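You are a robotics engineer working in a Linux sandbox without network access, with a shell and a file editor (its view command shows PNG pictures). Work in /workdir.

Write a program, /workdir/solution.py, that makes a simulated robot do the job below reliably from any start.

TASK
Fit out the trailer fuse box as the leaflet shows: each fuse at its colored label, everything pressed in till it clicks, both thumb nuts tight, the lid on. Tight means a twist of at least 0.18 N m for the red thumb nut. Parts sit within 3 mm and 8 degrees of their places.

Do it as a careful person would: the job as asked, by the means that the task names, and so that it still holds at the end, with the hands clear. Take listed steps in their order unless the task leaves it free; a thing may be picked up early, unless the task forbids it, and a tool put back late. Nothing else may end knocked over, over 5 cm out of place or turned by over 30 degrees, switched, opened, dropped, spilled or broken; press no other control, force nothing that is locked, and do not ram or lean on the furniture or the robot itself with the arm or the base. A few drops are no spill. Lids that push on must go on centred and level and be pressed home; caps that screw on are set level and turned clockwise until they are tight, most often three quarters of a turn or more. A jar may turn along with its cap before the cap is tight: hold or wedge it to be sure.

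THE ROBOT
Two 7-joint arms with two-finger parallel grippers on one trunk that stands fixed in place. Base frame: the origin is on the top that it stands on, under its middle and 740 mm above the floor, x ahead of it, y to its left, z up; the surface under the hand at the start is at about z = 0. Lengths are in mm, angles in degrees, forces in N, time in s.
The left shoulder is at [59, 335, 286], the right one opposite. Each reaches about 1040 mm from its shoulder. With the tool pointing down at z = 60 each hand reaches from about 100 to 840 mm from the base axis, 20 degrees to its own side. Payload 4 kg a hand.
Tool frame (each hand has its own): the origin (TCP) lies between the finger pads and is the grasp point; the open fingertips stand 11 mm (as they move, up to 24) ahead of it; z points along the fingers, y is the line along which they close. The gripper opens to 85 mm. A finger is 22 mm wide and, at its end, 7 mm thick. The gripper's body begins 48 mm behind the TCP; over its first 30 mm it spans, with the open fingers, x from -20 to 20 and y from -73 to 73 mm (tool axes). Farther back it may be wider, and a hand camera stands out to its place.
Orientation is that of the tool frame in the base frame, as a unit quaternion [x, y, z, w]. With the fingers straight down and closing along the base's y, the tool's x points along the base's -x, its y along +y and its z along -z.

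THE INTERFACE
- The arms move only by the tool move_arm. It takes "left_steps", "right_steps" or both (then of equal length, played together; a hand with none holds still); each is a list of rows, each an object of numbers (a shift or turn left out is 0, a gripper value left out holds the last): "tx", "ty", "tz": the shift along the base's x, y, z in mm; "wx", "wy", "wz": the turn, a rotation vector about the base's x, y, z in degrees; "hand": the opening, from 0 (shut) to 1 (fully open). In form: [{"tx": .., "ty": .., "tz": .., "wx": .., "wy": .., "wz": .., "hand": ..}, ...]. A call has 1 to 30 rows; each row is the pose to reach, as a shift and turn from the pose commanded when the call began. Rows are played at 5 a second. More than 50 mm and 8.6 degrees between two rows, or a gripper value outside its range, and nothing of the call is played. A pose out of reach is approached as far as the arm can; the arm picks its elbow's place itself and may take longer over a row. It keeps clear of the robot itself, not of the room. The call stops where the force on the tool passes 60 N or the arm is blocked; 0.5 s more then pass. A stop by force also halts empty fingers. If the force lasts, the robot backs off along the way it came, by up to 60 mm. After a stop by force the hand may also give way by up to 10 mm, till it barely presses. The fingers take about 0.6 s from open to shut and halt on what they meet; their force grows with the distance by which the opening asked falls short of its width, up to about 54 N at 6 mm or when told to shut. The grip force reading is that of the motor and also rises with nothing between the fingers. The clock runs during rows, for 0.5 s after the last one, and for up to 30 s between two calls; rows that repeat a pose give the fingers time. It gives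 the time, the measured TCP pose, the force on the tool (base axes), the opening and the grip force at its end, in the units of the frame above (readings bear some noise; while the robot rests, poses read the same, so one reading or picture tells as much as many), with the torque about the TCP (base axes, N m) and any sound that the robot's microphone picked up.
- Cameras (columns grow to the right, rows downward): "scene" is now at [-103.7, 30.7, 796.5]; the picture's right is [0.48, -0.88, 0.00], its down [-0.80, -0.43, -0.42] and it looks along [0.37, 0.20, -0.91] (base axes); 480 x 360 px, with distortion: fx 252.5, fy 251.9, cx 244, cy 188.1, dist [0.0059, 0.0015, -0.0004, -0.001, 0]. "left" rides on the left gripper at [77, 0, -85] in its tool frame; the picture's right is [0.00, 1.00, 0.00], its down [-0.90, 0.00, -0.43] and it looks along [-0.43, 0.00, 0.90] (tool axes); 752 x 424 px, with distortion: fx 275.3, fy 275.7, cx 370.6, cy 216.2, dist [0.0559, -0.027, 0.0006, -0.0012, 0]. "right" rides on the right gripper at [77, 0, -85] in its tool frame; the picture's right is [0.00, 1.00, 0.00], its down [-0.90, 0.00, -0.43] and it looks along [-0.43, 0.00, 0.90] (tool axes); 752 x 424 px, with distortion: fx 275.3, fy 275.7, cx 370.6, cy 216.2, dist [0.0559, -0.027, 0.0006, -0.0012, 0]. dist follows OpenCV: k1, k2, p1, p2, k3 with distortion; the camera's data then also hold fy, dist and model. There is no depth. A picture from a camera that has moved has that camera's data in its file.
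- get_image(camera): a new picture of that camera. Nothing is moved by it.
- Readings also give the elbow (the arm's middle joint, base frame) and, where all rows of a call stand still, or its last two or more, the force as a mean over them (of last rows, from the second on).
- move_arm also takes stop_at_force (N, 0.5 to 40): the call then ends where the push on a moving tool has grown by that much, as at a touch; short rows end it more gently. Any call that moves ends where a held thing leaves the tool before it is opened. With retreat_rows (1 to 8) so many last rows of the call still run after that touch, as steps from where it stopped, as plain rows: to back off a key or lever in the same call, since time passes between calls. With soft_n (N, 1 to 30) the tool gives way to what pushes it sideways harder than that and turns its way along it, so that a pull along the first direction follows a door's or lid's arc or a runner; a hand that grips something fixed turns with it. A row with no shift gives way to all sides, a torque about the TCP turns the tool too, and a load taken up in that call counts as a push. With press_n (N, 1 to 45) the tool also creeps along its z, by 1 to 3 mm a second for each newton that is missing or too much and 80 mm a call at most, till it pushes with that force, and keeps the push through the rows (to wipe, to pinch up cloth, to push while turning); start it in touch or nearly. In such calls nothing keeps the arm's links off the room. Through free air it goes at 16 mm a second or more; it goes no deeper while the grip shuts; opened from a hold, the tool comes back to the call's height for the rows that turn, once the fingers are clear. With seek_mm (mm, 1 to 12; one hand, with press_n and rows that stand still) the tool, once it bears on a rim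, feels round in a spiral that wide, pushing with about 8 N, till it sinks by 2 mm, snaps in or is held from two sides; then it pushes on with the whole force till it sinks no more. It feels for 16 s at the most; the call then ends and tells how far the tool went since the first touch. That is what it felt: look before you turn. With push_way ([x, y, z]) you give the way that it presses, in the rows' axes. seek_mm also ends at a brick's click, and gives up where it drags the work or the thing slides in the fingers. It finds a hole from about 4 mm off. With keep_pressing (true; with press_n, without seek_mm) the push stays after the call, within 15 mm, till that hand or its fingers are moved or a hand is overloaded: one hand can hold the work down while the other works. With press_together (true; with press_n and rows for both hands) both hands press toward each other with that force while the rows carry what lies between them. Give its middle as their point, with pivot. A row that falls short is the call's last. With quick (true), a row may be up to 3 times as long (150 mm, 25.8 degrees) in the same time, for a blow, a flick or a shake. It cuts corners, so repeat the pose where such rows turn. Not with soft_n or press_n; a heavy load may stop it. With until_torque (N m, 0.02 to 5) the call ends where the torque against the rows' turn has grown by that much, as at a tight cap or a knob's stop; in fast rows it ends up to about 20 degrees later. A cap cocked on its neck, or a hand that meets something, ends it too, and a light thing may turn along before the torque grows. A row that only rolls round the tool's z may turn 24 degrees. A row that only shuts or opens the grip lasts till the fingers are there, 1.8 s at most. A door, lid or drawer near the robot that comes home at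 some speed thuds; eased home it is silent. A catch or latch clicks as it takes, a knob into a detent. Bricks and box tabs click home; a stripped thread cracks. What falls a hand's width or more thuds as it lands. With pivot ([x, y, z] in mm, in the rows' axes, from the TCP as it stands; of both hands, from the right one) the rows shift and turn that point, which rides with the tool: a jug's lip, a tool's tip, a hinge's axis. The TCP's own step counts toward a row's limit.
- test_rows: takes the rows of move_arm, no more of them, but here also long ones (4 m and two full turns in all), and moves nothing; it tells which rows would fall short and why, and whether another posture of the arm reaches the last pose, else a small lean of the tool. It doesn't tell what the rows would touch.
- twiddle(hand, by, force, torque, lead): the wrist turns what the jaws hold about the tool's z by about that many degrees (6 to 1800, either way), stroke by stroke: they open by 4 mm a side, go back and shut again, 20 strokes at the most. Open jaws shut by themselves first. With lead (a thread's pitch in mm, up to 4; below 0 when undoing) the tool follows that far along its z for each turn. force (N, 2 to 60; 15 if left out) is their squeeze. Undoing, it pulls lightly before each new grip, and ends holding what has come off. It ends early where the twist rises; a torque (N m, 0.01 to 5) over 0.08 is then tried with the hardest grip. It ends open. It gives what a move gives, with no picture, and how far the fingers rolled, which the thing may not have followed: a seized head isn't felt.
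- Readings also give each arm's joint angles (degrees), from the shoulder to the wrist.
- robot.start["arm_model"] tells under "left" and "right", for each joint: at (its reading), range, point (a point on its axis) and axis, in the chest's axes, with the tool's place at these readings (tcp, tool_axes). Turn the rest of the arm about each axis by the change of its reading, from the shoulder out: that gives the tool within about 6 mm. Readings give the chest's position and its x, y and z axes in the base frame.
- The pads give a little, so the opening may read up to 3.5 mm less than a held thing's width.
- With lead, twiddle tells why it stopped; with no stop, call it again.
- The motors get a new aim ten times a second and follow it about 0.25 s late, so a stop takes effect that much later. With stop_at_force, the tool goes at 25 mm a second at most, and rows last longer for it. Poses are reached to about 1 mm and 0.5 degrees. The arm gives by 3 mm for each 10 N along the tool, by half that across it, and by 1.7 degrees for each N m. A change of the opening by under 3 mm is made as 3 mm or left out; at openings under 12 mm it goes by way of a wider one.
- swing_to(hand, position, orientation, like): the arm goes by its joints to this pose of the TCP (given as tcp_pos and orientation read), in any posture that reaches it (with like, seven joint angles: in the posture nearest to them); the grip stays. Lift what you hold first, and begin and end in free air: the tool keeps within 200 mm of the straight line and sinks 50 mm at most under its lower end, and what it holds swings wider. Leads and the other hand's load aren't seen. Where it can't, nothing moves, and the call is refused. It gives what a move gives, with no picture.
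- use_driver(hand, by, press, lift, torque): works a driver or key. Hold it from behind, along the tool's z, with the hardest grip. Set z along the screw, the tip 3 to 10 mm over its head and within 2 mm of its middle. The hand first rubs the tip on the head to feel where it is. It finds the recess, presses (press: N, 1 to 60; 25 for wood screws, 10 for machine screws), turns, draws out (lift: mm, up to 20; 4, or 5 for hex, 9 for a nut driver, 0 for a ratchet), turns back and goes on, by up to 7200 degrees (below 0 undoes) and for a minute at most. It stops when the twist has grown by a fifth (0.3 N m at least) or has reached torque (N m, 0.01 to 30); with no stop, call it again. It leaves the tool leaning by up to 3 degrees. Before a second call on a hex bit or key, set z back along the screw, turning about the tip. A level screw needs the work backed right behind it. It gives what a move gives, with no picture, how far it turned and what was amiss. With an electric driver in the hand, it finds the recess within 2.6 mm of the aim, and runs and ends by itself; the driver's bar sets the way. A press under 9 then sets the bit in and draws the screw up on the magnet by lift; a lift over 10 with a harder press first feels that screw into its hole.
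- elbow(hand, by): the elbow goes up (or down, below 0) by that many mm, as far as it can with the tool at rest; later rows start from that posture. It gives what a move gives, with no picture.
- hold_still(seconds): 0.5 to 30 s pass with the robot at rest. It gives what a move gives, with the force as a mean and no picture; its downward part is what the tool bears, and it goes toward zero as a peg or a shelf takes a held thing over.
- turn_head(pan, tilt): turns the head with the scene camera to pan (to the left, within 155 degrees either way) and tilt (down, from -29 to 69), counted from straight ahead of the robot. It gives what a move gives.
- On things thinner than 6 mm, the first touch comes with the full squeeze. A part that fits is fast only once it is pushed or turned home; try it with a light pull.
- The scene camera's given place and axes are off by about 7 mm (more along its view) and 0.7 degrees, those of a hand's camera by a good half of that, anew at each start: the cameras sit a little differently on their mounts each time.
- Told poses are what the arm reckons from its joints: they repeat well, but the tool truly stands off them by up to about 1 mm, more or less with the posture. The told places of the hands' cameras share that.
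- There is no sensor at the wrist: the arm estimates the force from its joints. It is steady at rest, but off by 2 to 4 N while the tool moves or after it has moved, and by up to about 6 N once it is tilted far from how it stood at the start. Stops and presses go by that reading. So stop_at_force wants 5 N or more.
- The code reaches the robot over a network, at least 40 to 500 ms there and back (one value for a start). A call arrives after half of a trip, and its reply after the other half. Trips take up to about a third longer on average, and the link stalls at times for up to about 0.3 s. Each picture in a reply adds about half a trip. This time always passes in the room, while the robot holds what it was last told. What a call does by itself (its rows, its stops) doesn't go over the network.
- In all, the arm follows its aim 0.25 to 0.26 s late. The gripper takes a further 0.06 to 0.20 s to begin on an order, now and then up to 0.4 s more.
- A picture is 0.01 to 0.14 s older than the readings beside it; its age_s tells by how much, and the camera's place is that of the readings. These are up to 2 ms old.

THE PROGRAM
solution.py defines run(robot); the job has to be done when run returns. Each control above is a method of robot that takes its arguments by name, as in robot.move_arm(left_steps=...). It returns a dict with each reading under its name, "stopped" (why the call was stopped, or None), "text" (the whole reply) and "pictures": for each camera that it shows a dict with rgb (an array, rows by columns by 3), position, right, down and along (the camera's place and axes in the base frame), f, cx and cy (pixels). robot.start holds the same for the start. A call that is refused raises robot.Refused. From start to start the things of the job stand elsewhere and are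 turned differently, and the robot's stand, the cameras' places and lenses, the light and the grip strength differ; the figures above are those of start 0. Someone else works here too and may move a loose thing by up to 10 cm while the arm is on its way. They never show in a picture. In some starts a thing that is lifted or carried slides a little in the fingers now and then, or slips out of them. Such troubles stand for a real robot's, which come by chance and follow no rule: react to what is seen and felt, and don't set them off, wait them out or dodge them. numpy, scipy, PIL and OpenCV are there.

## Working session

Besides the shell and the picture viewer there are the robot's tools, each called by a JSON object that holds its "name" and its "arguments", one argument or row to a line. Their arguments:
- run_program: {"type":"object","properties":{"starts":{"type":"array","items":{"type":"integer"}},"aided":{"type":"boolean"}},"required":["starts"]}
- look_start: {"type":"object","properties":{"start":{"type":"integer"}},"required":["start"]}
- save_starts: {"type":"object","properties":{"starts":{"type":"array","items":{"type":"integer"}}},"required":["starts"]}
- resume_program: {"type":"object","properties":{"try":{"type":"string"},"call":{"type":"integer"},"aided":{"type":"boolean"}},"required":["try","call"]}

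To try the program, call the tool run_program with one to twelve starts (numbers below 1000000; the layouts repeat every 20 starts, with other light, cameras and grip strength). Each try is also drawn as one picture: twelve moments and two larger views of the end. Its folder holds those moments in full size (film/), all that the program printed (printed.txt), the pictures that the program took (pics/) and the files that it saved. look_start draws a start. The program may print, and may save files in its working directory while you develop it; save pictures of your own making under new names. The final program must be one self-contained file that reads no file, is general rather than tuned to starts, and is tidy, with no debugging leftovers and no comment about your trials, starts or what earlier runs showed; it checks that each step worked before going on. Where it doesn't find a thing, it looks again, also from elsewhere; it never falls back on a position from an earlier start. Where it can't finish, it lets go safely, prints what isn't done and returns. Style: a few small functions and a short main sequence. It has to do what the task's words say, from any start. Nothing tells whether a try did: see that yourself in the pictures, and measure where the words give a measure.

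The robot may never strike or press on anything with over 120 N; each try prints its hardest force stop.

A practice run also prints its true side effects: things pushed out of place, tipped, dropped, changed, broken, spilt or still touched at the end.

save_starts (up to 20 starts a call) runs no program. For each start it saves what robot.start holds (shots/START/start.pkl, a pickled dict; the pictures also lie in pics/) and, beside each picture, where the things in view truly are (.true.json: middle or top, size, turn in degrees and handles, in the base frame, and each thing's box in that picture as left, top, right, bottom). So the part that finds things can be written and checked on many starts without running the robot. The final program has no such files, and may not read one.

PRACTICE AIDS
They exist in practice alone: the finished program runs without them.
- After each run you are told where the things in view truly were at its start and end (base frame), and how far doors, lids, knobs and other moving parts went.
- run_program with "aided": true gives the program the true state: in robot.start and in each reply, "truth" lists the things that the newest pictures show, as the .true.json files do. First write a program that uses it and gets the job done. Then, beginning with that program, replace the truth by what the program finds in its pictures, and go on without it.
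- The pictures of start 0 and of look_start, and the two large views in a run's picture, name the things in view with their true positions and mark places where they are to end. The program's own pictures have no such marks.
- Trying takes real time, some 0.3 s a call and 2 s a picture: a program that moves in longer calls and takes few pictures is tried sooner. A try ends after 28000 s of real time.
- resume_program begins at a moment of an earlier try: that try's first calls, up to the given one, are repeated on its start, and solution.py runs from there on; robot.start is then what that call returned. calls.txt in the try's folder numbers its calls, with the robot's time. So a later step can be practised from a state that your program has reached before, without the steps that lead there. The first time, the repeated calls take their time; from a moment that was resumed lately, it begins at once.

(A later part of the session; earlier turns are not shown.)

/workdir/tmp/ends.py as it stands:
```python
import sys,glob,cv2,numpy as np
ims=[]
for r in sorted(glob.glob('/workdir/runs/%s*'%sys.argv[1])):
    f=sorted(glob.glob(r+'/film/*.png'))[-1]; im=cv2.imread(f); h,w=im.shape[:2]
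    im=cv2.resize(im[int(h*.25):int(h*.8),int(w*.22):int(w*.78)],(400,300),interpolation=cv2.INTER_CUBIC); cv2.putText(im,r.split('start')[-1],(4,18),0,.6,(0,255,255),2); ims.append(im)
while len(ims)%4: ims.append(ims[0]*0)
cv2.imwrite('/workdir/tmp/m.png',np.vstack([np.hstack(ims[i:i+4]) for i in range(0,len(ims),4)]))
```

{"name": "run_program", "arguments": {
  "starts": [210,211,212,213,214,215,216,217,218,219]
}}

```text
start 210: the program ran to its end; ended at 2256 s after 1331 calls; force stops 0; side effects: none; picture: runs/052_start210/film.png
truly, at the start (base frame, mm): main fuse middle [316.0, -89.0, 29.0], turned 0.0 degrees; green blade fuse middle [369.0, -195.0, 27.0], turned -90.0 degrees; yellow blade fuse middle [470.0, -170.0, 19.0], turned 90.0 degrees; circuit breaker middle [414.0, -241.0, 32.0], turned -90.0 degrees; orange blade fuse middle [369.0, -57.0, 27.0], turned -90.0 degrees; blue blade fuse middle [414.0, -103.0, 27.0], turned -90.0 degrees; red blade fuse middle [369.0, -103.0, 27.0], turned -90.0 degrees; orange blade fuse middle [414.0, -57.0, 27.0], turned -90.0 degrees; yellow blade fuse middle [369.0, -149.0, 27.0], turned -90.0 degrees; green blade fuse middle [414.0, -195.0, 27.0], turned -90.0 degrees; circuit breaker middle [369.0, -241.0, 32.0], turned -90.0 degrees; plug-in relay middle [252.0, 20.0, 16.0], turned -90.0 degrees; turn signal flasher middle [166.0, -70.0, 14.0], turned -151.0 degrees; plug-in relay middle [385.0, 68.0, 18.0], turned 0.0 degrees; plug-in relay middle [176.0, -148.0, 14.0], turned -111.0 degrees; red thumb nut middle [316.0, -179.0, 32.0], turned -90.0 degrees
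truly, at the end (base frame, mm): main fuse middle [301.0, 70.0, 36.0], turned -90.0 degrees; green blade fuse middle [294.0, 300.0, 40.0], turned -90.0 degrees; yellow blade fuse middle [253.0, 220.0, 40.0], turned 90.0 degrees; circuit breaker middle [253.0, 140.0, 45.0], turned -90.0 degrees; orange blade fuse middle [294.0, 180.0, 40.0], turned -90.0 degrees; red blade fuse middle [253.0, 300.0, 40.0], turned -90.0 degrees; orange blade fuse middle [253.0, 260.0, 40.0], turned -90.0 degrees; yellow blade fuse middle [294.0, 260.0, 40.0], turned -90.0 degrees; green blade fuse middle [253.0, 180.0, 40.0], turned -90.0 degrees; circuit breaker middle [294.0, 220.0, 45.0], turned -90.0 degrees; plug-in relay middle [346.0, 298.0, 43.0], turned -90.0 degrees; turn signal flasher middle [346.0, 246.0, 45.0], turned -91.0 degrees; plug-in relay middle [346.0, 194.0, 43.0], turned -90.0 degrees; plug-in relay middle [346.0, 142.0, 44.0], turned -90.0 degrees; red thumb nut middle [331.0, 70.0, 41.0], turned -148.0 degrees; red thumb nut middle [269.0, 70.0, 41.0], turned -121.0 degrees
relay at (47, 78): it doesn't click
flasher at (47, 26): it doesn't click
The fuse box is fitted out.

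start 211: the program ran to its end; ended at 2139 s after 1022 calls; force stops 0; side effects: none; picture: runs/052_start211/film.png
truly, at the start (base frame, mm): main fuse middle [307.0, -10.0, 29.0], turned 0.0 degrees; green blade fuse middle [360.0, -116.0, 27.0], turned -90.0 degrees; yellow blade fuse middle [605.0, 2.0, 5.0], turned 42.0 degrees; circuit breaker middle [405.0, -162.0, 32.0], turned -90.0 degrees; orange blade fuse middle [360.0, 22.0, 27.0], turned -90.0 degrees; blue blade fuse middle [405.0, -24.0, 27.0], turned -90.0 degrees; red blade fuse middle [360.0, -24.0, 27.0], turned -90.0 degrees; orange blade fuse middle [396.0, 91.0, 9.0], turned 89.0 degrees; yellow blade fuse middle [360.0, -70.0, 27.0], turned -90.0 degrees; green blade fuse middle [405.0, -116.0, 27.0], turned -90.0 degrees; circuit breaker middle [360.0, -162.0, 32.0], turned -90.0 degrees; plug-in relay middle [290.0, 145.0, 19.0], turned 90.0 degrees; turn signal flasher middle [339.0, -239.0, 14.0], turned 173.0 degrees; plug-in relay middle [452.0, 213.0, 14.0], turned -156.0 degrees; plug-in relay middle [462.0, -219.0, 14.0], turned -51.0 degrees; red thumb nut middle [307.0, -100.0, 32.0], turned -90.0 degrees
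truly, at the end (base frame, mm): main fuse middle [350.0, 120.0, 36.0], turned 90.0 degrees; green blade fuse middle [344.0, 350.0, 40.0], turned -90.0 degrees; yellow blade fuse middle [303.0, 270.0, 40.0], turned 90.0 degrees; circuit breaker middle [303.0, 190.0, 45.0], turned -90.0 degrees; orange blade fuse middle [344.0, 230.0, 40.0], turned -90.0 degrees; blue blade fuse middle [344.0, 190.0, 40.0], turned -90.0 degrees; red blade fuse middle [303.0, 350.0, 40.0], turned 90.0 degrees; orange blade fuse middle [303.0, 310.0, 40.0], turned 90.0 degrees; yellow blade fuse middle [344.0, 310.0, 40.0], turned 90.0 degrees; green blade fuse middle [303.0, 230.0, 40.0], turned -90.0 degrees; circuit breaker middle [344.0, 270.0, 45.0], turned -90.0 degrees; plug-in relay middle [396.0, 244.0, 43.0], turned -90.0 degrees; turn signal flasher middle [396.0, 296.0, 45.0], turned -90.0 degrees; plug-in relay middle [396.0, 348.0, 43.0], turned -90.0 degrees; plug-in relay middle [396.0, 192.0, 43.0], turned -90.0 degrees; red thumb nut middle [381.0, 120.0, 41.0], turned -111.0 degrees
The fuse box is fitted out.

start 212: the program ran to its end; ended at 1974 s after 890 calls; force stops 0; side effects: none; picture: runs/052_start212/film.png
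truly, at the start (base frame, mm): main fuse middle [278.0, -372.0, 29.0], turned 12.0 degrees; green blade fuse middle [351.0, -465.0, 27.0], turned -78.0 degrees; yellow blade fuse middle [386.0, -411.0, 27.0], turned -78.0 degrees; circuit breaker middle [405.0, -501.0, 32.0], turned -78.0 degrees; orange blade fuse middle [323.0, -330.0, 27.0], turned -78.0 degrees; blue blade fuse middle [377.0, -366.0, 27.0], turned -78.0 degrees; red blade fuse middle [333.0, -375.0, 27.0], turned -78.0 degrees; orange blade fuse middle [460.0, -236.0, 5.0], turned -58.0 degrees; yellow blade fuse middle [342.0, -420.0, 27.0], turned -78.0 degrees; green blade fuse middle [395.0, -456.0, 27.0], turned -78.0 degrees; circuit breaker middle [361.0, -510.0, 32.0], turned -78.0 degrees; plug-in relay middle [334.0, -214.0, 18.0], turned -93.0 degrees; turn signal flasher middle [353.0, -577.0, 14.0], turned -86.0 degrees; plug-in relay middle [256.0, -530.0, 14.0], turned -2.0 degrees; plug-in relay middle [494.0, -110.0, 14.0], turned -102.0 degrees; red thumb nut middle [296.0, -460.0, 32.0], turned -78.0 degrees
truly, at the end (base frame, mm): main fuse middle [349.0, -180.0, 36.0], turned 90.0 degrees; yellow blade fuse middle [303.0, -30.0, 40.0], turned 90.0 degrees; circuit breaker middle [303.0, -110.0, 45.0], turned 90.0 degrees; orange blade fuse middle [344.0, -70.0, 40.0], turned -90.0 degrees; blue blade fuse middle [344.0, -110.0, 40.0], turned -90.0 degrees; red blade fuse middle [303.0, 50.0, 40.0], turned 90.0 degrees; orange blade fuse middle [303.0, 10.0, 40.0], turned 90.0 degrees; yellow blade fuse middle [344.0, 10.0, 40.0], turned 90.0 degrees; green blade fuse middle [303.0, -70.0, 40.0], turned 90.0 degrees; circuit breaker middle [344.0, -30.0, 45.0],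 turned 90.0 degrees; plug-in relay middle [396.0, -108.0, 43.0], turned -90.0 degrees; turn signal flasher middle [396.0, -4.0, 45.0], turned -90.0 degrees; plug-in relay middle [396.0, -56.0, 43.0], turned -90.0 degrees; plug-in relay middle [396.0, 48.0, 43.0], turned -90.0 degrees; red thumb nut middle [381.0, -180.0, 41.0], turned -30.0 degrees; red thumb nut middle [319.0, -180.0, 41.0], turned 157.0 degrees
The fuse box is fitted out.

start 213: the program ran to its end; ended at 2880 s after 1738 calls; force stops 0; side effects: none; picture: runs/052_start213/film.png
truly, at the start (base frame, mm): main fuse middle [240.0, -443.0, 29.0], turned -9.0 degrees; green blade fuse middle [277.0, -556.0, 27.0], turned -99.0 degrees; yellow blade fuse middle [328.0, -518.0, 27.0], turned -99.0 degrees; circuit breaker middle [314.0, -609.0, 32.0], turned -99.0 degrees; orange blade fuse middle [298.0, -420.0, 27.0], turned -99.0 degrees; blue blade fuse middle [465.0, -471.0, 5.0], turned -95.0 degrees; red blade fuse middle [291.0, -465.0, 27.0], turned -99.0 degrees; orange blade fuse middle [486.0, -202.0, 5.0], turned -95.0 degrees; yellow blade fuse middle [284.0, -511.0, 27.0], turned -99.0 degrees; green blade fuse middle [526.0, -576.0, 5.0], turned 174.0 degrees; circuit breaker middle [270.0, -602.0, 32.0], turned -99.0 degrees; plug-in relay middle [484.0, -258.0, 14.0], turned -166.0 degrees; turn signal flasher middle [538.0, -481.0, 14.0], turned -164.0 degrees; plug-in relay middle [165.0, -632.0, 14.0], turned 120.0 degrees; plug-in relay middle [364.0, -336.0, 14.0], turned 114.0 degrees; red thumb nut middle [227.0, -532.0, 32.0], turned -99.0 degrees
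truly, at the end (base frame, mm): main fuse middle [350.0, -279.0, 36.0], turned 90.0 degrees; green blade fuse middle [344.0, -50.0, 40.0], turned 90.0 degrees; yellow blade fuse middle [303.0, -130.0, 40.0], turned 90.0 degrees; circuit breaker middle [303.0, -210.0, 45.0], turned 90.0 degrees; orange blade fuse middle [344.0, -170.0, 40.0], turned -90.0 degrees; blue blade fuse middle [344.0, -210.0, 40.0], turned -90.0 degrees; red blade fuse middle [303.0, -50.0, 40.0], turned 90.0 degrees; orange blade fuse middle [303.0, -90.0, 40.0], turned 90.0 degrees; yellow blade fuse middle [344.0, -90.0, 40.0], turned 90.0 degrees; green blade fuse middle [303.0, -170.0, 40.0], turned 90.0 degrees; circuit breaker middle [344.0, -130.0, 45.0], turned 90.0 degrees; plug-in relay middle [396.0, -156.0, 43.0], turned -90.0 degrees; turn signal flasher middle [396.0, -104.0, 45.0], turned -88.0 degrees; plug-in relay middle [396.0, -208.0, 43.0], turned -90.0 degrees; plug-in relay middle [396.0, -52.0, 43.0], turned -90.0 degrees; red thumb nut middle [381.0, -280.0, 41.0], turned -65.0 degrees
relay at (47, 78): it doesn't click
relay at (47, 78): it doesn't click
relay at (47, -78): it doesn't click
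The fuse box is fitted out.

start 214: the program ran to its end; ended at 2132 s after 1010 calls; force stops 0; side effects: none; picture: runs/052_start214/film.png
truly, at the start (base frame, mm): main fuse middle [307.0, -10.0, 29.0], turned 0.0 degrees; green blade fuse middle [360.0, -116.0, 27.0], turned -90.0 degrees; yellow blade fuse middle [405.0, -70.0, 27.0], turned -90.0 degrees; circuit breaker middle [405.0, -162.0, 32.0], turned -90.0 degrees; orange blade fuse middle [305.0, 82.0, 8.0], turned 43.0 degrees; blue blade fuse middle [405.0, -24.0, 27.0], turned -90.0 degrees; red blade fuse middle [360.0, -24.0, 27.0], turned -90.0 degrees; orange blade fuse middle [558.0, -4.0, 5.0], turned -105.0 degrees; yellow blade fuse middle [360.0, -70.0, 27.0], turned -90.0 degrees; green blade fuse middle [405.0, -116.0, 27.0], turned -90.0 degrees; circuit breaker middle [360.0, -162.0, 32.0], turned -90.0 degrees; plug-in relay middle [246.0, -47.0, 14.0], turned -25.0 degrees; turn signal flasher middle [227.0, -157.0, 14.0], turned 11.0 degrees; plug-in relay middle [467.0, 137.0, 14.0], turned -142.0 degrees; plug-in relay middle [316.0, -233.0, 14.0], turned -73.0 degrees; red thumb nut middle [307.0, -100.0, 32.0], turned -90.0 degrees
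truly, at the end (base frame, mm): main fuse middle [351.0, 120.0, 36.0], turned -90.0 degrees; circuit breaker middle [303.0, 190.0, 45.0], turned -90.0 degrees; orange blade fuse middle [344.0, 230.0, 40.0], turned 90.0 degrees; red blade fuse middle [303.0, 350.0, 40.0], turned -90.0 degrees; orange blade fuse middle [303.0, 310.0, 40.0], turned 90.0 degrees; circuit breaker middle [344.0, 270.0, 45.0], turned -90.0 degrees; plug-in relay middle [396.0, 244.0, 43.0], turned -90.0 degrees; turn signal flasher middle [396.0, 296.0, 45.0], turned -89.0 degrees; plug-in relay middle [396.0, 348.0, 43.0], turned -90.0 degrees; plug-in relay middle [396.0, 192.0, 43.0], turned -90.0 degrees; red thumb nut middle [381.0, 120.0, 41.0], turned -120.0 degrees; red thumb nut middle [319.0, 120.0, 41.0], turned -124.0 degrees; fuse box lid middle [350.0, 270.0, 53.0], turned -90.0 degrees
The fuse box is fitted out.

start 215: the program ran to its end; ended at 2277 s after 1241 calls; force stops 0; side effects: none; picture: runs/052_start215/film.png
truly, at the start (base frame, mm): main fuse middle [260.0, -20.0, 29.0], turned -3.0 degrees; green blade fuse middle [306.0, -129.0, 27.0], turned -93.0 degrees; yellow blade fuse middle [354.0, -86.0, 27.0], turned -93.0 degrees; circuit breaker middle [348.0, -178.0, 32.0], turned -93.0 degrees; orange blade fuse middle [331.0, 144.0, 16.0], turned 61.0 degrees; blue blade fuse middle [415.0, -13.0, 19.0], turned -94.0 degrees; red blade fuse middle [312.0, -37.0, 27.0], turned -93.0 degrees; orange blade fuse middle [414.0, 87.0, 9.0], turned -139.0 degrees; yellow blade fuse middle [309.0, -83.0, 27.0], turned -93.0 degrees; green blade fuse middle [351.0, -132.0, 27.0], turned -93.0 degrees; circuit breaker middle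 [303.0, -175.0, 32.0], turned -93.0 degrees; plug-in relay middle [502.0, 138.0, 14.0], turned 3.0 degrees; turn signal flasher middle [423.0, 128.0, 18.0], turned 116.0 degrees; plug-in relay middle [464.0, -70.0, 14.0], turned 66.0 degrees; plug-in relay middle [389.0, -253.0, 14.0], turned 73.0 degrees; red thumb nut middle [254.0, -110.0, 32.0], turned -93.0 degrees
truly, at the end (base frame, mm): main fuse middle [349.0, 119.0, 36.0], turned 90.0 degrees; green blade fuse middle [344.0, 351.0, 40.0], turned -90.0 degrees; yellow blade fuse middle [303.0, 270.0, 40.0], turned -90.0 degrees; circuit breaker middle [303.0, 190.0, 45.0], turned -90.0 degrees; orange blade fuse middle [303.0, 311.0, 40.0], turned 90.0 degrees; blue blade fuse middle [344.0, 190.0, 40.0], turned -90.0 degrees; red blade fuse middle [303.0, 350.0, 40.0], turned -90.0 degrees; orange blade fuse middle [344.0, 230.0, 40.0], turned 90.0 degrees; yellow blade fuse middle [344.0, 310.0, 40.0], turned 90.0 degrees; green blade fuse middle [303.0, 230.0, 40.0], turned -90.0 degrees; circuit breaker middle [344.0, 270.0, 45.0], turned -90.0 degrees; plug-in relay middle [395.0, 348.0, 43.0], turned -90.0 degrees; turn signal flasher middle [396.0, 296.0, 45.0], turned -89.0 degrees; plug-in relay middle [395.0, 244.0, 43.0], turned -90.0 degrees; plug-in relay middle [396.0, 192.0, 43.0], turned -90.0 degrees; red thumb nut middle [381.0, 120.0, 41.0], turned -108.0 degrees
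relay at (47, -26): it isn't where it should be
relay at (47, -78): it doesn't click
The fuse box is fitted out.

start 216: the program ran to its end; ended at 2061 s after 963 calls; force stops 0; side effects: none; picture: runs/052_start216/film.png
truly, at the start (base frame, mm): main fuse middle [307.0, -10.0, 29.0], turned 0.0 degrees; green blade fuse middle [360.0, -116.0, 27.0], turned -90.0 degrees; yellow blade fuse middle [597.0, -59.0, 5.0], turned 60.0 degrees; circuit breaker middle [405.0, -162.0, 32.0], turned -90.0 degrees; orange blade fuse middle [360.0, 22.0, 27.0], turned -90.0 degrees; blue blade fuse middle [405.0, -24.0, 27.0], turned -90.0 degrees; red blade fuse middle [360.0, -24.0, 27.0], turned -90.0 degrees; orange blade fuse middle [413.0, 89.0, 9.0], turned -144.0 degrees; yellow blade fuse middle [360.0, -70.0, 27.0], turned -90.0 degrees; green blade fuse middle [405.0, -116.0, 27.0], turned -90.0 degrees; circuit breaker middle [360.0, -162.0, 32.0], turned -90.0 degrees; plug-in relay middle [542.0, -204.0, 14.0], turned -39.0 degrees; turn signal flasher middle [221.0, -178.0, 14.0], turned -163.0 degrees; plug-in relay middle [461.0, -107.0, 30.0], turned 52.0 degrees; plug-in relay middle [466.0, 155.0, 14.0], turned 61.0 degrees; red thumb nut middle [307.0, -100.0, 32.0], turned -90.0 degrees
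truly, at the end (base frame, mm): main fuse middle [350.0, 119.0, 36.0], turned 90.0 degrees; green blade fuse middle [344.0, 350.0, 40.0], turned -90.0 degrees; yellow blade fuse middle [303.0, 270.0, 40.0], turned 90.0 degrees; circuit breaker middle [303.0, 190.0, 45.0], turned -90.0 degrees; red blade fuse middle [303.0, 350.0, 40.0], turned -90.0 degrees; orange blade fuse middle [303.0, 310.0, 40.0], turned 90.0 degrees; circuit breaker middle [344.0, 270.0, 45.0], turned -90.0 degrees; plug-in relay middle [396.0, 244.0, 43.0], turned -90.0 degrees; turn signal flasher middle [396.0, 296.0, 45.0], turned -90.0 degrees; plug-in relay middle [396.0, 192.0, 43.0], turned -90.0 degrees; plug-in relay middle [396.0, 348.0, 43.0], turned -90.0 degrees; red thumb nut middle [381.0, 120.0, 41.0], turned -113.0 degrees; red thumb nut middle [319.0, 120.0, 41.0], turned -124.0 degrees; fuse box lid middle [350.0, 270.0, 53.0], turned 90.0 degrees
flasher at (47, 26): stopped (left hand): the held thing left the tool; the commanded pose is now the measured one
thumb nut at (-31, -150): stopped (left hand): the held thing left the tool; the commanded pose is now the measured one
The fuse box is fitted out.

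start 217: the program ran to its end; ended at 2575 s after 1151 calls; force stops 0; side effects: none; picture: runs/052_start217/film.png
truly, at the start (base frame, mm): main fuse middle [317.0, -21.0, 29.0], turned 1.0 degrees; green blade fuse middle [371.0, -126.0, 27.0], turned -89.0 degrees; yellow blade fuse middle [472.0, -66.0, 19.0], turned -89.0 degrees; circuit breaker middle [417.0, -171.0, 32.0], turned -89.0 degrees; orange blade fuse middle [370.0, 12.0, 27.0], turned -89.0 degrees; blue blade fuse middle [415.0, -33.0, 27.0], turned -89.0 degrees; red blade fuse middle [370.0, -34.0, 27.0], turned -89.0 degrees; orange blade fuse middle [412.0, 137.0, 9.0], turned -66.0 degrees; yellow blade fuse middle [371.0, -80.0, 27.0], turned -89.0 degrees; green blade fuse middle [416.0, -125.0, 27.0], turned -89.0 degrees; circuit breaker middle [372.0, -172.0, 32.0], turned -89.0 degrees; plug-in relay middle [295.0, 133.0, 18.0], turned 96.0 degrees; turn signal flasher middle [294.0, -244.0, 14.0], turned -68.0 degrees; plug-in relay middle [463.0, 129.0, 14.0], turned -8.0 degrees; plug-in relay middle [366.0, 72.0, 15.0], turned -112.0 degrees; red thumb nut middle [318.0, -111.0, 32.0], turned -89.0 degrees
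truly, at the end (base frame, mm): main fuse middle [190.0, -30.0, 7.0], turned -90.0 degrees; green blade fuse middle [344.0, 350.0, 40.0], turned -90.0 degrees; yellow blade fuse middle [191.0, 59.0, 5.0], turned -120.0 degrees; circuit breaker middle [416.0, -171.0, 32.0], turned -89.0 degrees; orange blade fuse middle [344.0, 230.0, 40.0], turned -90.0 degrees; blue blade fuse middle [344.0, 190.0, 40.0], turned -90.0 degrees; red blade fuse middle [303.0, 350.0, 40.0], turned -90.0 degrees; orange blade fuse middle [412.0, 137.0, 9.0], turned -66.0 degrees; yellow blade fuse middle [344.0, 311.0, 40.0], turned 90.0 degrees; green blade fuse middle [416.0, -125.0, 27.0], turned -89.0 degrees; circuit breaker middle [344.0, 270.0, 45.0], turned -90.0 degrees; plug-in relay middle [396.0, 192.0, 43.0], turned -90.0 degrees; turn signal flasher middle [396.0, 296.0, 45.0], turned -90.0 degrees; plug-in relay middle [396.0, 244.0, 43.0], turned -90.0 degrees; plug-in relay middle [396.0, 348.0, 43.0], turned -90.0 degrees; red thumb nut middle [318.0, -111.0, 32.0], turned -89.0 degrees
orange at (-47, 40): it doesn't come to lie well
orange at (-47, 40): it doesn't come to lie well
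orange at (-47, 40): it doesn't come to lie well
orange at (-47, 40): it doesn't come to lie well
orange at (-47, 40): it doesn't come to lie well
orange at (-47, 40): it doesn't come to lie well
orange at (-47, 40): it doesn't come to lie well
orange at (-47, 40): it doesn't come to lie well
Not done: orange at (-47, 40); yellow at (-47, 0); green at (-47, -40); breaker at (-47, -80); main fuse; thumb nut at (31, -150); thumb nut at (-31, -150); lid

start 218: the program ran to its end; ended at 2061 s after 1020 calls; force stops 0; side effects: none; picture: runs/052_start218/film.png
truly, at the start (base frame, mm): main fuse middle [207.0, -10.0, 29.0], turned 0.0 degrees; green blade fuse middle [260.0, -116.0, 27.0], turned -90.0 degrees; yellow blade fuse middle [305.0, -70.0, 27.0], turned -90.0 degrees; circuit breaker middle [305.0, -162.0, 32.0], turned -90.0 degrees; orange blade fuse middle [252.0, 85.0, 9.0], turned -133.0 degrees; blue blade fuse middle [305.0, -24.0, 27.0], turned -90.0 degrees; red blade fuse middle [260.0, -24.0, 27.0], turned -90.0 degrees; orange blade fuse middle [380.0, 117.0, 5.0], turned -101.0 degrees; yellow blade fuse middle [260.0, -70.0, 27.0], turned -90.0 degrees; green blade fuse middle [305.0, -116.0, 27.0], turned -90.0 degrees; circuit breaker middle [260.0, -162.0, 32.0], turned -90.0 degrees; plug-in relay middle [128.0, 175.0, 14.0], turned -8.0 degrees; turn signal flasher middle [429.0, -117.0, 14.0], turned 10.0 degrees; plug-in relay middle [357.0, 242.0, 14.0], turned -128.0 degrees; plug-in relay middle [152.0, -123.0, 14.0], turned -113.0 degrees; red thumb nut middle [207.0, -100.0, 32.0], turned -90.0 degrees
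truly, at the end (base frame, mm): main fuse middle [250.0, 121.0, 36.0], turned -90.0 degrees; green blade fuse middle [244.0, 350.0, 40.0], turned -90.0 degrees; yellow blade fuse middle [203.0, 270.0, 40.0], turned -90.0 degrees; circuit breaker middle [203.0, 190.0, 45.0], turned -90.0 degrees; orange blade fuse middle [244.0, 230.0, 40.0], turned 90.0 degrees; blue blade fuse middle [244.0, 190.0, 40.0], turned -90.0 degrees; red blade fuse middle [203.0, 350.0, 40.0], turned -90.0 degrees; orange blade fuse middle [203.0, 310.0, 40.0], turned 90.0 degrees; yellow blade fuse middle [244.0, 310.0, 40.0], turned -90.0 degrees; green blade fuse middle [203.0, 230.0, 40.0], turned -90.0 degrees; circuit breaker middle [244.0, 270.0, 45.0], turned -90.0 degrees; plug-in relay middle [296.0, 348.0, 43.0], turned -90.0 degrees; turn signal flasher middle [296.0, 296.0, 45.0], turned -89.0 degrees; plug-in relay middle [296.0, 192.0, 43.0], turned -90.0 degrees; plug-in relay middle [296.0, 244.0, 43.0], turned -90.0 degrees; red thumb nut middle [281.0, 120.0, 41.0], turned -103.0 degrees
The fuse box is fitted out.

start 219: the program ran to its end; ended at 2450 s after 1073 calls; force stops 1, the hardest at 60 N; side effects: none; picture: runs/052_start219/film.png
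truly, at the start (base frame, mm): main fuse middle [139.0, -12.0, 29.0], turned -45.0 degrees; green blade fuse middle [102.0, -124.0, 27.0], turned -135.0 degrees; yellow blade fuse middle [166.0, -124.0, 27.0], turned -135.0 degrees; circuit breaker middle [101.0, -189.0, 32.0], turned -135.0 degrees; orange blade fuse middle [255.0, -10.0, 7.0], turned 69.0 degrees; blue blade fuse middle [199.0, -91.0, 27.0], turned -135.0 degrees; red blade fuse middle [167.0, -59.0, 27.0], turned -135.0 degrees; orange blade fuse middle [397.0, 3.0, 5.0], turned -33.0 degrees; yellow blade fuse middle [134.0, -92.0, 27.0], turned -135.0 degrees; green blade fuse middle [246.0, -231.0, 5.0], turned 121.0 degrees; circuit breaker middle [69.0, -157.0, 32.0], turned -135.0 degrees; plug-in relay middle [-8.0, -175.0, 14.0], turned 32.0 degrees; turn signal flasher middle [37.0, -217.0, 14.0], turned -102.0 degrees; plug-in relay middle [193.0, 145.0, 14.0], turned -43.0 degrees; plug-in relay middle [95.0, 53.0, 14.0], turned 58.0 degrees; red thumb nut middle [76.0, -76.0, 32.0], turned -135.0 degrees
truly, at the end (base frame, mm): main fuse middle [262.0, 48.0, 36.0], turned -135.0 degrees; green blade fuse middle [420.0, 216.0, 40.0], turned 45.0 degrees; yellow blade fuse middle [334.0, 188.0, 40.0], turned 45.0 degrees; circuit breaker middle [278.0, 132.0, 45.0], turned -135.0 degrees; orange blade fuse middle [363.0, 217.0, 40.0], turned -135.0 degrees; blue blade fuse middle [307.0, 103.0, 40.0], turned -135.0 degrees; red blade fuse middle [391.0, 245.0, 40.0], turned -135.0 degrees; orange blade fuse middle [335.0, 131.0, 40.0], turned 45.0 degrees; yellow blade fuse middle [391.0, 188.0, 40.0], turned 45.0 degrees; green blade fuse middle [306.0, 161.0, 40.0], turned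 45.0 degrees; circuit breaker middle [363.0, 160.0, 45.0], turned -135.0 degrees; plug-in relay middle [381.0, 105.0, 43.0], turned -135.0 degrees; turn signal flasher middle [418.0, 142.0, 45.0], turned -135.0 degrees; plug-in relay middle [455.0, 178.0, 43.0], turned -135.0 degrees; plug-in relay middle [345.0, 68.0, 43.0], turned -135.0 degrees; red thumb nut middle [284.0, 28.0, 41.0], turned -162.0 degrees
The fuse box is fitted out.
```

```bash
cd /workdir && python tmp/ends.py 052 && ls runs/052_start217 && cat src/f_handle.py
```

```text
calls.txt
film
film.png
pics
printed.txt
solution.py


# ---------------------------------------------------------------- picking up, handing over, setting down

SLID = .05
AXES = np.eye(3)


@dataclass(eq=False)
class Grip:
    """A pose of the tool in a part's frame. It serves to "fit" the part, to "hand over", to "push" it home or only to "shift" it."""
    use: str
    pose: np.ndarray
    width: float
    cost: float = 0


def make_grips(use, closing, approach, tips, width, cost=0):
    """The two grips, half a turn apart, that put the middle of the fingertips at a point."""
    pose = shift(*np.subtract(tips, finger_tips(width) * np.array(approach)))
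    pose[:3, :3] = np.transpose([np.cross(closing, approach), closing, approach])
    return [Grip(use, pose @ turn(z=roll), width, cost) for roll in (0, 180)]


def all_round(found):
    return [replace(grip, pose=turn(z=roll) @ grip.pose) for roll in range(0, 360, 45) for grip in found]


@lru_cache(None)
def fitting_grips(kind):
    """Grips by the top of a part, straight or a little tilted."""
    axis, tips, width = {"relay": (1, 13, 28), "flasher": (1, 16, 28), "breaker": (0, 13, 9), "main fuse": (0, 2, 22), "nut": (0, 6, 26.2),
                         "lid": (0, 61, 14)}.get(kind, (0, 8.5, 9))
    found = [grip for tilt in (0, 15, -15, 28, -28)
             for grip in make_grips("fit", AXES[axis], -turn(*AXES[axis] * tilt)[:3, 2], (0, 0, tips + abs(tilt) / 7), width, abs(tilt) / 5)]
    return all_round(found[:1]) if kind == "nut" else found


@lru_cache(None)
def passing_grips(kind):
    """Grips from the side or from below that leave the top of a part free for the other hand."""
    shape, (x, y, z), found = SHAPES[kind], AXES, []
    if kind == "nut":
        found = all_round(make_grips("hand over", y, x, (5, 0, 10), 26.2, 3) + make_grips("hand over", x, z, (0, 0, 15), 26.2, 3)[:1])
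    elif kind == "main fuse":
        for sign in (1, -1):
            found += make_grips("hand over", y, sign * x, (sign * 5, 0, 15), 28, 3) + make_grips("hand over", x, z, (0, sign * 28, 8), 18, 3)
    elif kind != "lid":
        for axis, sign, depth in product((1,), (1, -1), (3.5, 2)) if kind in FUSES else product((0, 1), (1, -1), (7, 2)):
            approach = sign * AXES[1 - axis]
            tips = shape.middle * AXES[axis] + depth * approach + (0, 0, 0 if kind == "relay" and axis else 2.5)
            found += make_grips("hand over", AXES[axis], approach, tips, 2 * shape.half[axis], 3 + 2 * (depth < 3))
    if kind in FUSES:
        for closing, approach, tips, width in ((y, z, (0, 0, 10), 29), (x, y, (0, 3.5, -6), 9), (x, -y, (0, -3.5, -6), 9)):
            found += make_grips("hand over", closing, approach, tips, width, 5)
    return found


@lru_cache(None)
def shifting_grips(kind):
    """Grips from all sides, also shallow ones and off the middle, that get a part out of an awkward place."""
    shape, found = SHAPES[kind], []
    for axis, angle, depth, aside in product(range(3), range(0, 360, 15), (7, 3.5, 1, -1.5), (0, 9, -9)):
        closing = AXES[axis]
        approach = turn(*closing * angle)[:3, :3] @ np.roll(closing, 1)
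        across = np.cross(closing, approach)
        tips = (0, 0, shape.top / 2) + depth * approach + aside * across
        points = shape.edges[:, :3] - tips
        span = points[(points @ approach < 0) & (abs(points @ across) < 11.5), axis]
        if span.size and np.ptp(span) < 50:
            found += make_grips("shift", closing, approach, tips + closing * (span.min() + span.max()) / 2, np.ptp(span),
                                abs(aside) / 4 - depth / 2 + (axis == 2))
    return found


@lru_cache(None)
def pushing_grips(kind):
    """Ways to set the fingertips on the top of a part; on a breaker they keep beside its button."""
    top = (0, 0, SHAPES[kind].top - 3 * (kind == "breaker"))
    return make_grips("push", (0, 1, 0), (0, 0, -1), top, 14) + make_grips("push", (1, 0, 0), (0, 0, -1), top, 0, 1) * (kind != "breaker")


def pick_options(bench, part, choice, least):
    """The ways to take a part with a choice of grips and a least clearance: cost, arm, grip and opening, the best first."""
    options = []
    for arm, grip in product(bench.arms, choice):
        pose = part.pose @ grip.pose
        if pose[2, 2] > -.6:
            continue
        cost = grip.cost + strain(arm.side, pose) + 6 * (1 + pose[2, 2]) + norm(arm.pose[:2, 3] - pose[:2, 3]) / 800 + 3 * part.tried.count(grip)
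        if (cost < np.inf and bench.room(arm, pose, grip.width, [part]) > least
                and bench.room(arm, pose @ shift(z=-HOVER), grip.width + 16, [part]) > 4):
            for slack in (16, 11, 7):
                room = min(bench.room(arm, shift(z=4) @ pose, grip.width + slack, [part]), 4)
                if min(room - .3, bench.room(arm, pose, grip.width + slack, [part])) > least:
                    options.append((cost + 1.5 * (4 - room) + (16 - slack) ** 2 / 19, arm, grip, grip.width + slack))
    return sorted(options, key=itemgetter(0))


def seat_options(bench, arm, grip, seats):
    """The seats (in the box's frame) that an arm can serve with a grip, each with its cost, the best first."""
    poses = [(arm.box @ seat @ grip.pose, seat) for seat in seats]
    options = [(strain(arm.side, pose) + strain(arm.side, shift(z=40) @ pose), seat) for pose, seat in poses
               if bench.room(arm, shift(z=3) @ pose, grip.width + 6, bench.loose()) > (-2 if arm.held else 0)]
    return sorted((option for option in options if option[0] < np.inf), key=itemgetter(0))


def meeting_options(bench, giver, kind, grip, seats):
    """The ways to hand a part over: cost, the giver's tool pose and the taker's grip, the best first."""
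    taker, options = bench.other(giver), []
    toward = np.sign(SHOULDER[taker.side][1])
    for other in [other for other in fitting_grips(kind) if not other.cost]:
        relative = inv(grip.pose) @ other.pose
        balls = [hand_balls(round(other.width + slack)) for slack in (0, HANDOVER_SLACK)]
        seat_costs = [cost for cost, _ in seat_options(bench, taker, other, seats)]
        if not seat_costs or min(hand_shape(round(grip.width)).gap(some, inv(relative)) for some in balls) < .5:
            continue
        for x, y, z, yaw in product((290, 350, 410), (0, 70, -70), (150, 210), (0, 20, -20)):
            for roll in (90, -90):
                pose = flat(x, y, yaw, z) @ turn(x=(45 if relative[2, 2] > -.7 else 90) * toward) @ DOWN @ turn(z=roll)
                if (pose @ relative)[2, 2] < .3:
                    cost = strain(giver.side, pose) + strain(taker.side, pose @ relative) + strain(taker.side, pose @ relative @ shift(z=-HOVER))
                    options.append((cost + seat_costs[0] + z / 100 + abs(yaw) / 40 + abs(y) / 200, pose, other))
    for cost, pose, other in sorted(options, key=itemgetter(0)):
        taking = pose @ inv(grip.pose) @ other.pose
        if cost < np.inf and min(bench.gap(arm_balls(arm.side, at, 40), floor=66) for arm, at in ((giver, pose), (taker, taking))) > 14:
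            yield cost, pose, other


def plan_pick(bench, part, seats):
    """The best way to take a part straight toward its seat, or None."""
    for _, arm, grip, opening in pick_options(bench, part, fitting_grips(part.kind) + passing_grips(part.kind), .2):
        if part.tried.count(grip) < 2 and (seat_options(bench, arm, grip, seats) if grip.use == "fit" else
                                           any(meeting_options(bench, arm, part.kind, grip, seats))):
            return arm, grip, opening


def plan_shift(bench, part):
    """The best way to take a part only to lay it down elsewhere, if need be with the fingers brushing something; or None."""
    for least in (.2, -2):
        for _, arm, grip, opening in pick_options(bench, part, fitting_grips("lid") if part.kind == "lid" else shifting_grips(part.kind), least):
            return arm, grip, opening


def close_look(bench, arm):
    """A picture in which the hands hide only what is really behind them."""
    view = arm.look()
    view.blockers = [each.hand(each is not arm) for each in bench.arms if norm(each.pose[:3, 3] - arm.pose[:3, 3]) < 250]
    return view


def confirm(bench, arm, part):
    """Checks with one picture that a part is where it is thought to be; returns its exact pose."""
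    shape = BODIES.get(part.shape, part.shape) if part.pose[2, 2] > .95 else part.shape
    score, pose = climb(shape, [close_look(bench, arm)], part.pose, (1, 1, 0, 0, 0, 1.5), (2, 1, 1, 1), 60)
    if (score < STILL_THERE / (2 if part.kind == "lid" else 1)
            or norm(apply(pose, shape.middle) - apply(part.pose, shape.middle)) > 4 + shape.top / 30):
        raise Trouble("it isn't where it should be")
    return part.pose if part.kind == "lid" else pose


def shut(arm, grip):
    """Shuts the fingers and returns the grip that they got: one that is somewhat off its width serves only to shift the part."""
    arm.go(opening=0, rest=2)
    misfit = abs(arm.width - grip.width)
    if not still_holds(arm) or misfit > 4.5 and grip.use != "shift":
        raise Trouble("the fingers didn't get hold of it")
    return grip if misfit < 1.7 else replace(grip, use="shift")


def let_go(arm, back=HOVER, slack=9):
    arm.held = None
    arm.go(opening=arm.width + slack, rest=2)
    arm.go(arm.pose @ shift(z=-back))


def grasp(arm, part, grip, opening):
    """Goes in on a part from close over it and takes hold of it."""
    goal = part.pose @ grip.pose
    arm.go(goal @ shift(z=-HOVER), opening=opening, rest=1)
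    if arm.move(goal, stop_at_force=12, rest=1) and norm(difference(goal, arm.pose)[0]) > 3:
        raise Trouble("the fingers met something on their way")
    grip = shut(arm, grip)
    actual = inv(part.pose) @ arm.measured()
    actual = actual @ shift(y=(inv(actual) @ grip.pose)[1, 3])
    actual[:3, :3] = grip.pose[:3, :3]
    arm.held, arm.grip = part, replace(grip, pose=actual)


def pick(bench, arm, part, grip, opening):
    """Lifts a part. After a miss it has just been examined anew, so the last check, from where it may be hidden, is left out.

    If the fingers then shut on nothing, the part was only imagined."""
    part.tried += (grip,)
    park(bench, bench.other(arm))
    travel(bench, arm, part.pose @ grip.pose @ shift(z=-HOVER), max(opening, 40))
    part.measured = False
    if len(part.tried) % 2:
        part.pose = confirm(bench, arm, part)
    try:
        grasp(arm, part, grip, opening)
    finally:
        if arm.held or len(part.tried) > 1 and not still_holds(arm):
            bench.forget(part)
    arm.go(shift(z=HOVER) @ arm.pose, step=25)


def still_holds(arm):
    return arm.width > 5


def check_hold(arm, views):
    """Looks whether the held part has slid between the pads, and if so, notes where it sits now."""
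    if not still_holds(arm):
        raise Trouble("it slipped out of the fingers")
    tool, shape = arm.measured(), arm.held.shape
    expected, axes = arm.carried, np.kron(np.eye(2), tool[:3, :3].T)
    settled = climb(shape, views, expected, np.diag((.4, .4, .4, 0, 0, 0)) @ axes, (1, 1), 40)[0]
    starts = [displaced(expected, (0, 0, -drop)) for drop in (0, 5)]
    score, pose = max((climb(shape, views, start, np.diag((2, .4, 2, 0, 5, 0)) @ axes, (3, 2, 2, 1, 1, 1)) for start in starts), key=itemgetter(0))
    if score > settled + SLID and norm(shape.balls(pose) - shape.balls(expected), axis=1).max() > 3.5:
        arm.grip = replace(arm.grip, pose=inv(pose) @ tool)


def check_roll(arm):
    """Notes how far the round flasher has rolled between the pads, by the lower edge of its base against the dark socket."""
    view, rolls = arm.look(), [flat(x, 0, roll) for x, roll in product(np.arange(-6, 6.1, .5), range(-35, 36))]
    front = 14 * np.sign((inv(arm.carried) @ view.pose)[0, 3])
    edge, brightness = view.project(np.linspace((front, -13, 0), (front, 13, 0), 14), arm.carried @ rolls), view.layer(.7)[..., 0]
    contrast = (sample(brightness, edge + (0, 1)) - sample(brightness, edge - (0, 1))).mean(1)
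    arm.grip = replace(arm.grip, pose=turn(z=-heading_of(rolls[contrast.argmax()])) @ arm.grip.pose)


def hand_over(bench, giver, meeting, grip):
    """Lets the other hand take the part by its top."""
    taker, part = bench.other(giver), giver.held
    travel(bench, giver, meeting)
    travel(bench, taker, meeting @ inv(giver.grip.pose) @ grip.pose @ shift(z=-HOVER), 50)
    check_hold(giver, [close_look(bench, arm) for arm in bench.arms])
    goal = giver.carried @ grip.pose
    taker.go(goal @ shift(z=-30), opening=grip.width + HANDOVER_SLACK, rest=1)
    taker.go(goal, stop_at_force=12, rest=1)
    taker.held, taker.grip = part, shut(taker, grip)
    let_go(giver, slack=24)
    park(bench, giver)


def resting_poses(kind):
    """Poses, each with its cost, in which a part may be left on the table."""
    handy = [(0, 90), (0, -90)] if kind in FUSES else [(90, 0), (-90, 0), (0, 90)] if kind in ("relay", "flasher") else [(0, 0)]
    tilts = handy if kind == "lid" else [(0, 0), (0, 90), (0, -90), (0, 180), (90, 0), (-90, 0)]
    return [(9 * (tilt not in handy), turn(z=yaw) @ turn(*tilt) @ shift(*-SHAPES[kind].middle)) for tilt in tilts for yaw in range(0, 360, 30)]


def free_spots(bench, radius):
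    """Places on the table with room all round them, the roomiest and handiest for both arms first."""
    rated = [(bench.gap(np.array([(*spot, 10, radius)]), floor=-200), spot) for spot in product(range(130, 520, 30), range(-300, 700, 30))]
    return [spot for gap, spot in sorted(rated, key=lambda one: norm(np.subtract(one[1], (300, 0))) - 8 * one[0]) if gap > 0]


def lowest(balls):
    return (balls[:, 2] - balls[:, 3]).min()


def laying_option(bench, arm, spot):
    """The best tool pose that lays the held part on a spot, as nearly at rest as the grip allows, and the part as it will lie; or None."""
    part, options = arm.held, []
    for (cost, rest), lean in product(resting_poses(part.kind), (0, 20, -20, 40, -40)):
        pose = shift(*spot, 15) @ displaced(rest, (0, 0, 0), lean * (rest @ arm.grip.pose)[:3, 1]) @ arm.grip.pose
        if pose[2, 2] < -.55 and posture(arm.side, pose) is not None:
            pose = shift(z=1 - lowest(np.r_[part.shape.balls(pose @ inv(arm.grip.pose)), arm_balls(arm.side, pose, arm.width)])) @ pose
            options.append((cost + strain(arm.side, pose) + abs(lean) / 8 + 3 * (1 + pose[2, 2]), pose, rest))
    for cost, pose, rest in sorted(options, key=itemgetter(0))[:12]:
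        if (cost < np.inf and bench.room(arm, shift(z=5) @ pose, arm.width + 14) > 4
                and all(route(bench, arm, way) for way in (shift(z=HOVER) @ pose, pose @ shift(z=-HOVER)))):
            return pose, Part(part.kind, shift(*spot, -lowest(part.shape.balls(rest))) @ rest)


def set_down(bench, arm, seats):
    """Lays the held part on the table, if possible where it can be taken toward its seat."""
    spots = free_spots(bench, norm(arm.held.shape.half[:2]) + (10 if arm.held.kind == "lid" else 30))
    chosen = None
    for option in islice(filter(None, (laying_option(bench, arm, spot) for spot in spots[:120:4])), 10):
        chosen = chosen or option
        if not seats or plan_pick(bench, option[1], seats):
            chosen = option
            break
    if not chosen:
        raise Trouble("there is no room to lay it down")
    travel(bench, arm, shift(z=HOVER) @ chosen[0])
    arm.move(chosen[0], stop_at_force=10)
    bench.parts.insert(0, chosen[1])
    let_go(arm, slack=14)


def take(bench, kind, seats):
    """Picks up a part of a kind, or else the neighbour that is in the way."""
    part = find(bench, kind)
    plan = plan_pick(bench, part, seats) or plan_shift(bench, part)
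    if not plan:
        part = min(bench.loose(), key=lambda other: (other is part, norm(other.middle - part.middle)))
        if not part.measured:
            return examine(bench, part)
        plan = plan_shift(bench, part)
    if not plan:
        raise Trouble("no hand gets at it")
    pick(bench, plan[0], part, *plan[1:])


def fetch(bench, kind, seats):
    """Gets a part of a kind into a hand that can fit it; returns that arm."""
    for _ in range(10):
        arm = next((arm for arm in bench.arms if arm.held), None)
        use = arm and arm.held.kind == kind and arm.grip.use
        meeting = use == "hand over" and next(meeting_options(bench, arm, kind, arm.grip, seats), None)
        if not arm:
            take(bench, kind, seats)
        elif use == "fit" and seat_options(bench, arm, arm.grip, seats):
            return arm
        elif meeting:
            hand_over(bench, arm, *meeting[1:])
        else:
            set_down(bench, arm, use and seats)
    raise Trouble("it doesn't come to lie well")


def recover(bench):
    """After a trouble: backs the hands off and looks for what they have lost. A part that gives trouble twice gets a new grip."""
    for arm in sorted(bench.arms, key=lambda arm: arm.held is not None):
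        arm.relax()
        if arm.held:
            arm.move(opening=0, rest=2)
        if arm.held and still_holds(arm) and not arm.move(shift(z=max(1, LOWEST_WAY - arm.pose[2, 3])) @ arm.pose, stop_at_force=40):
            arm.held.troubles += 1
            arm.grip = replace(arm.grip, use=arm.grip.use if arm.held.troubles % 2 else "shift")
        elif arm.held or arm.pose[2, 3] < 320:
            lost, spot = arm.held, arm.pose[:3, 3] * (1, 1, 0)
            let_go(arm)
            if lost:
                take_stock(bench, look_round(bench, spot, 230), lost.kind, spot)
```

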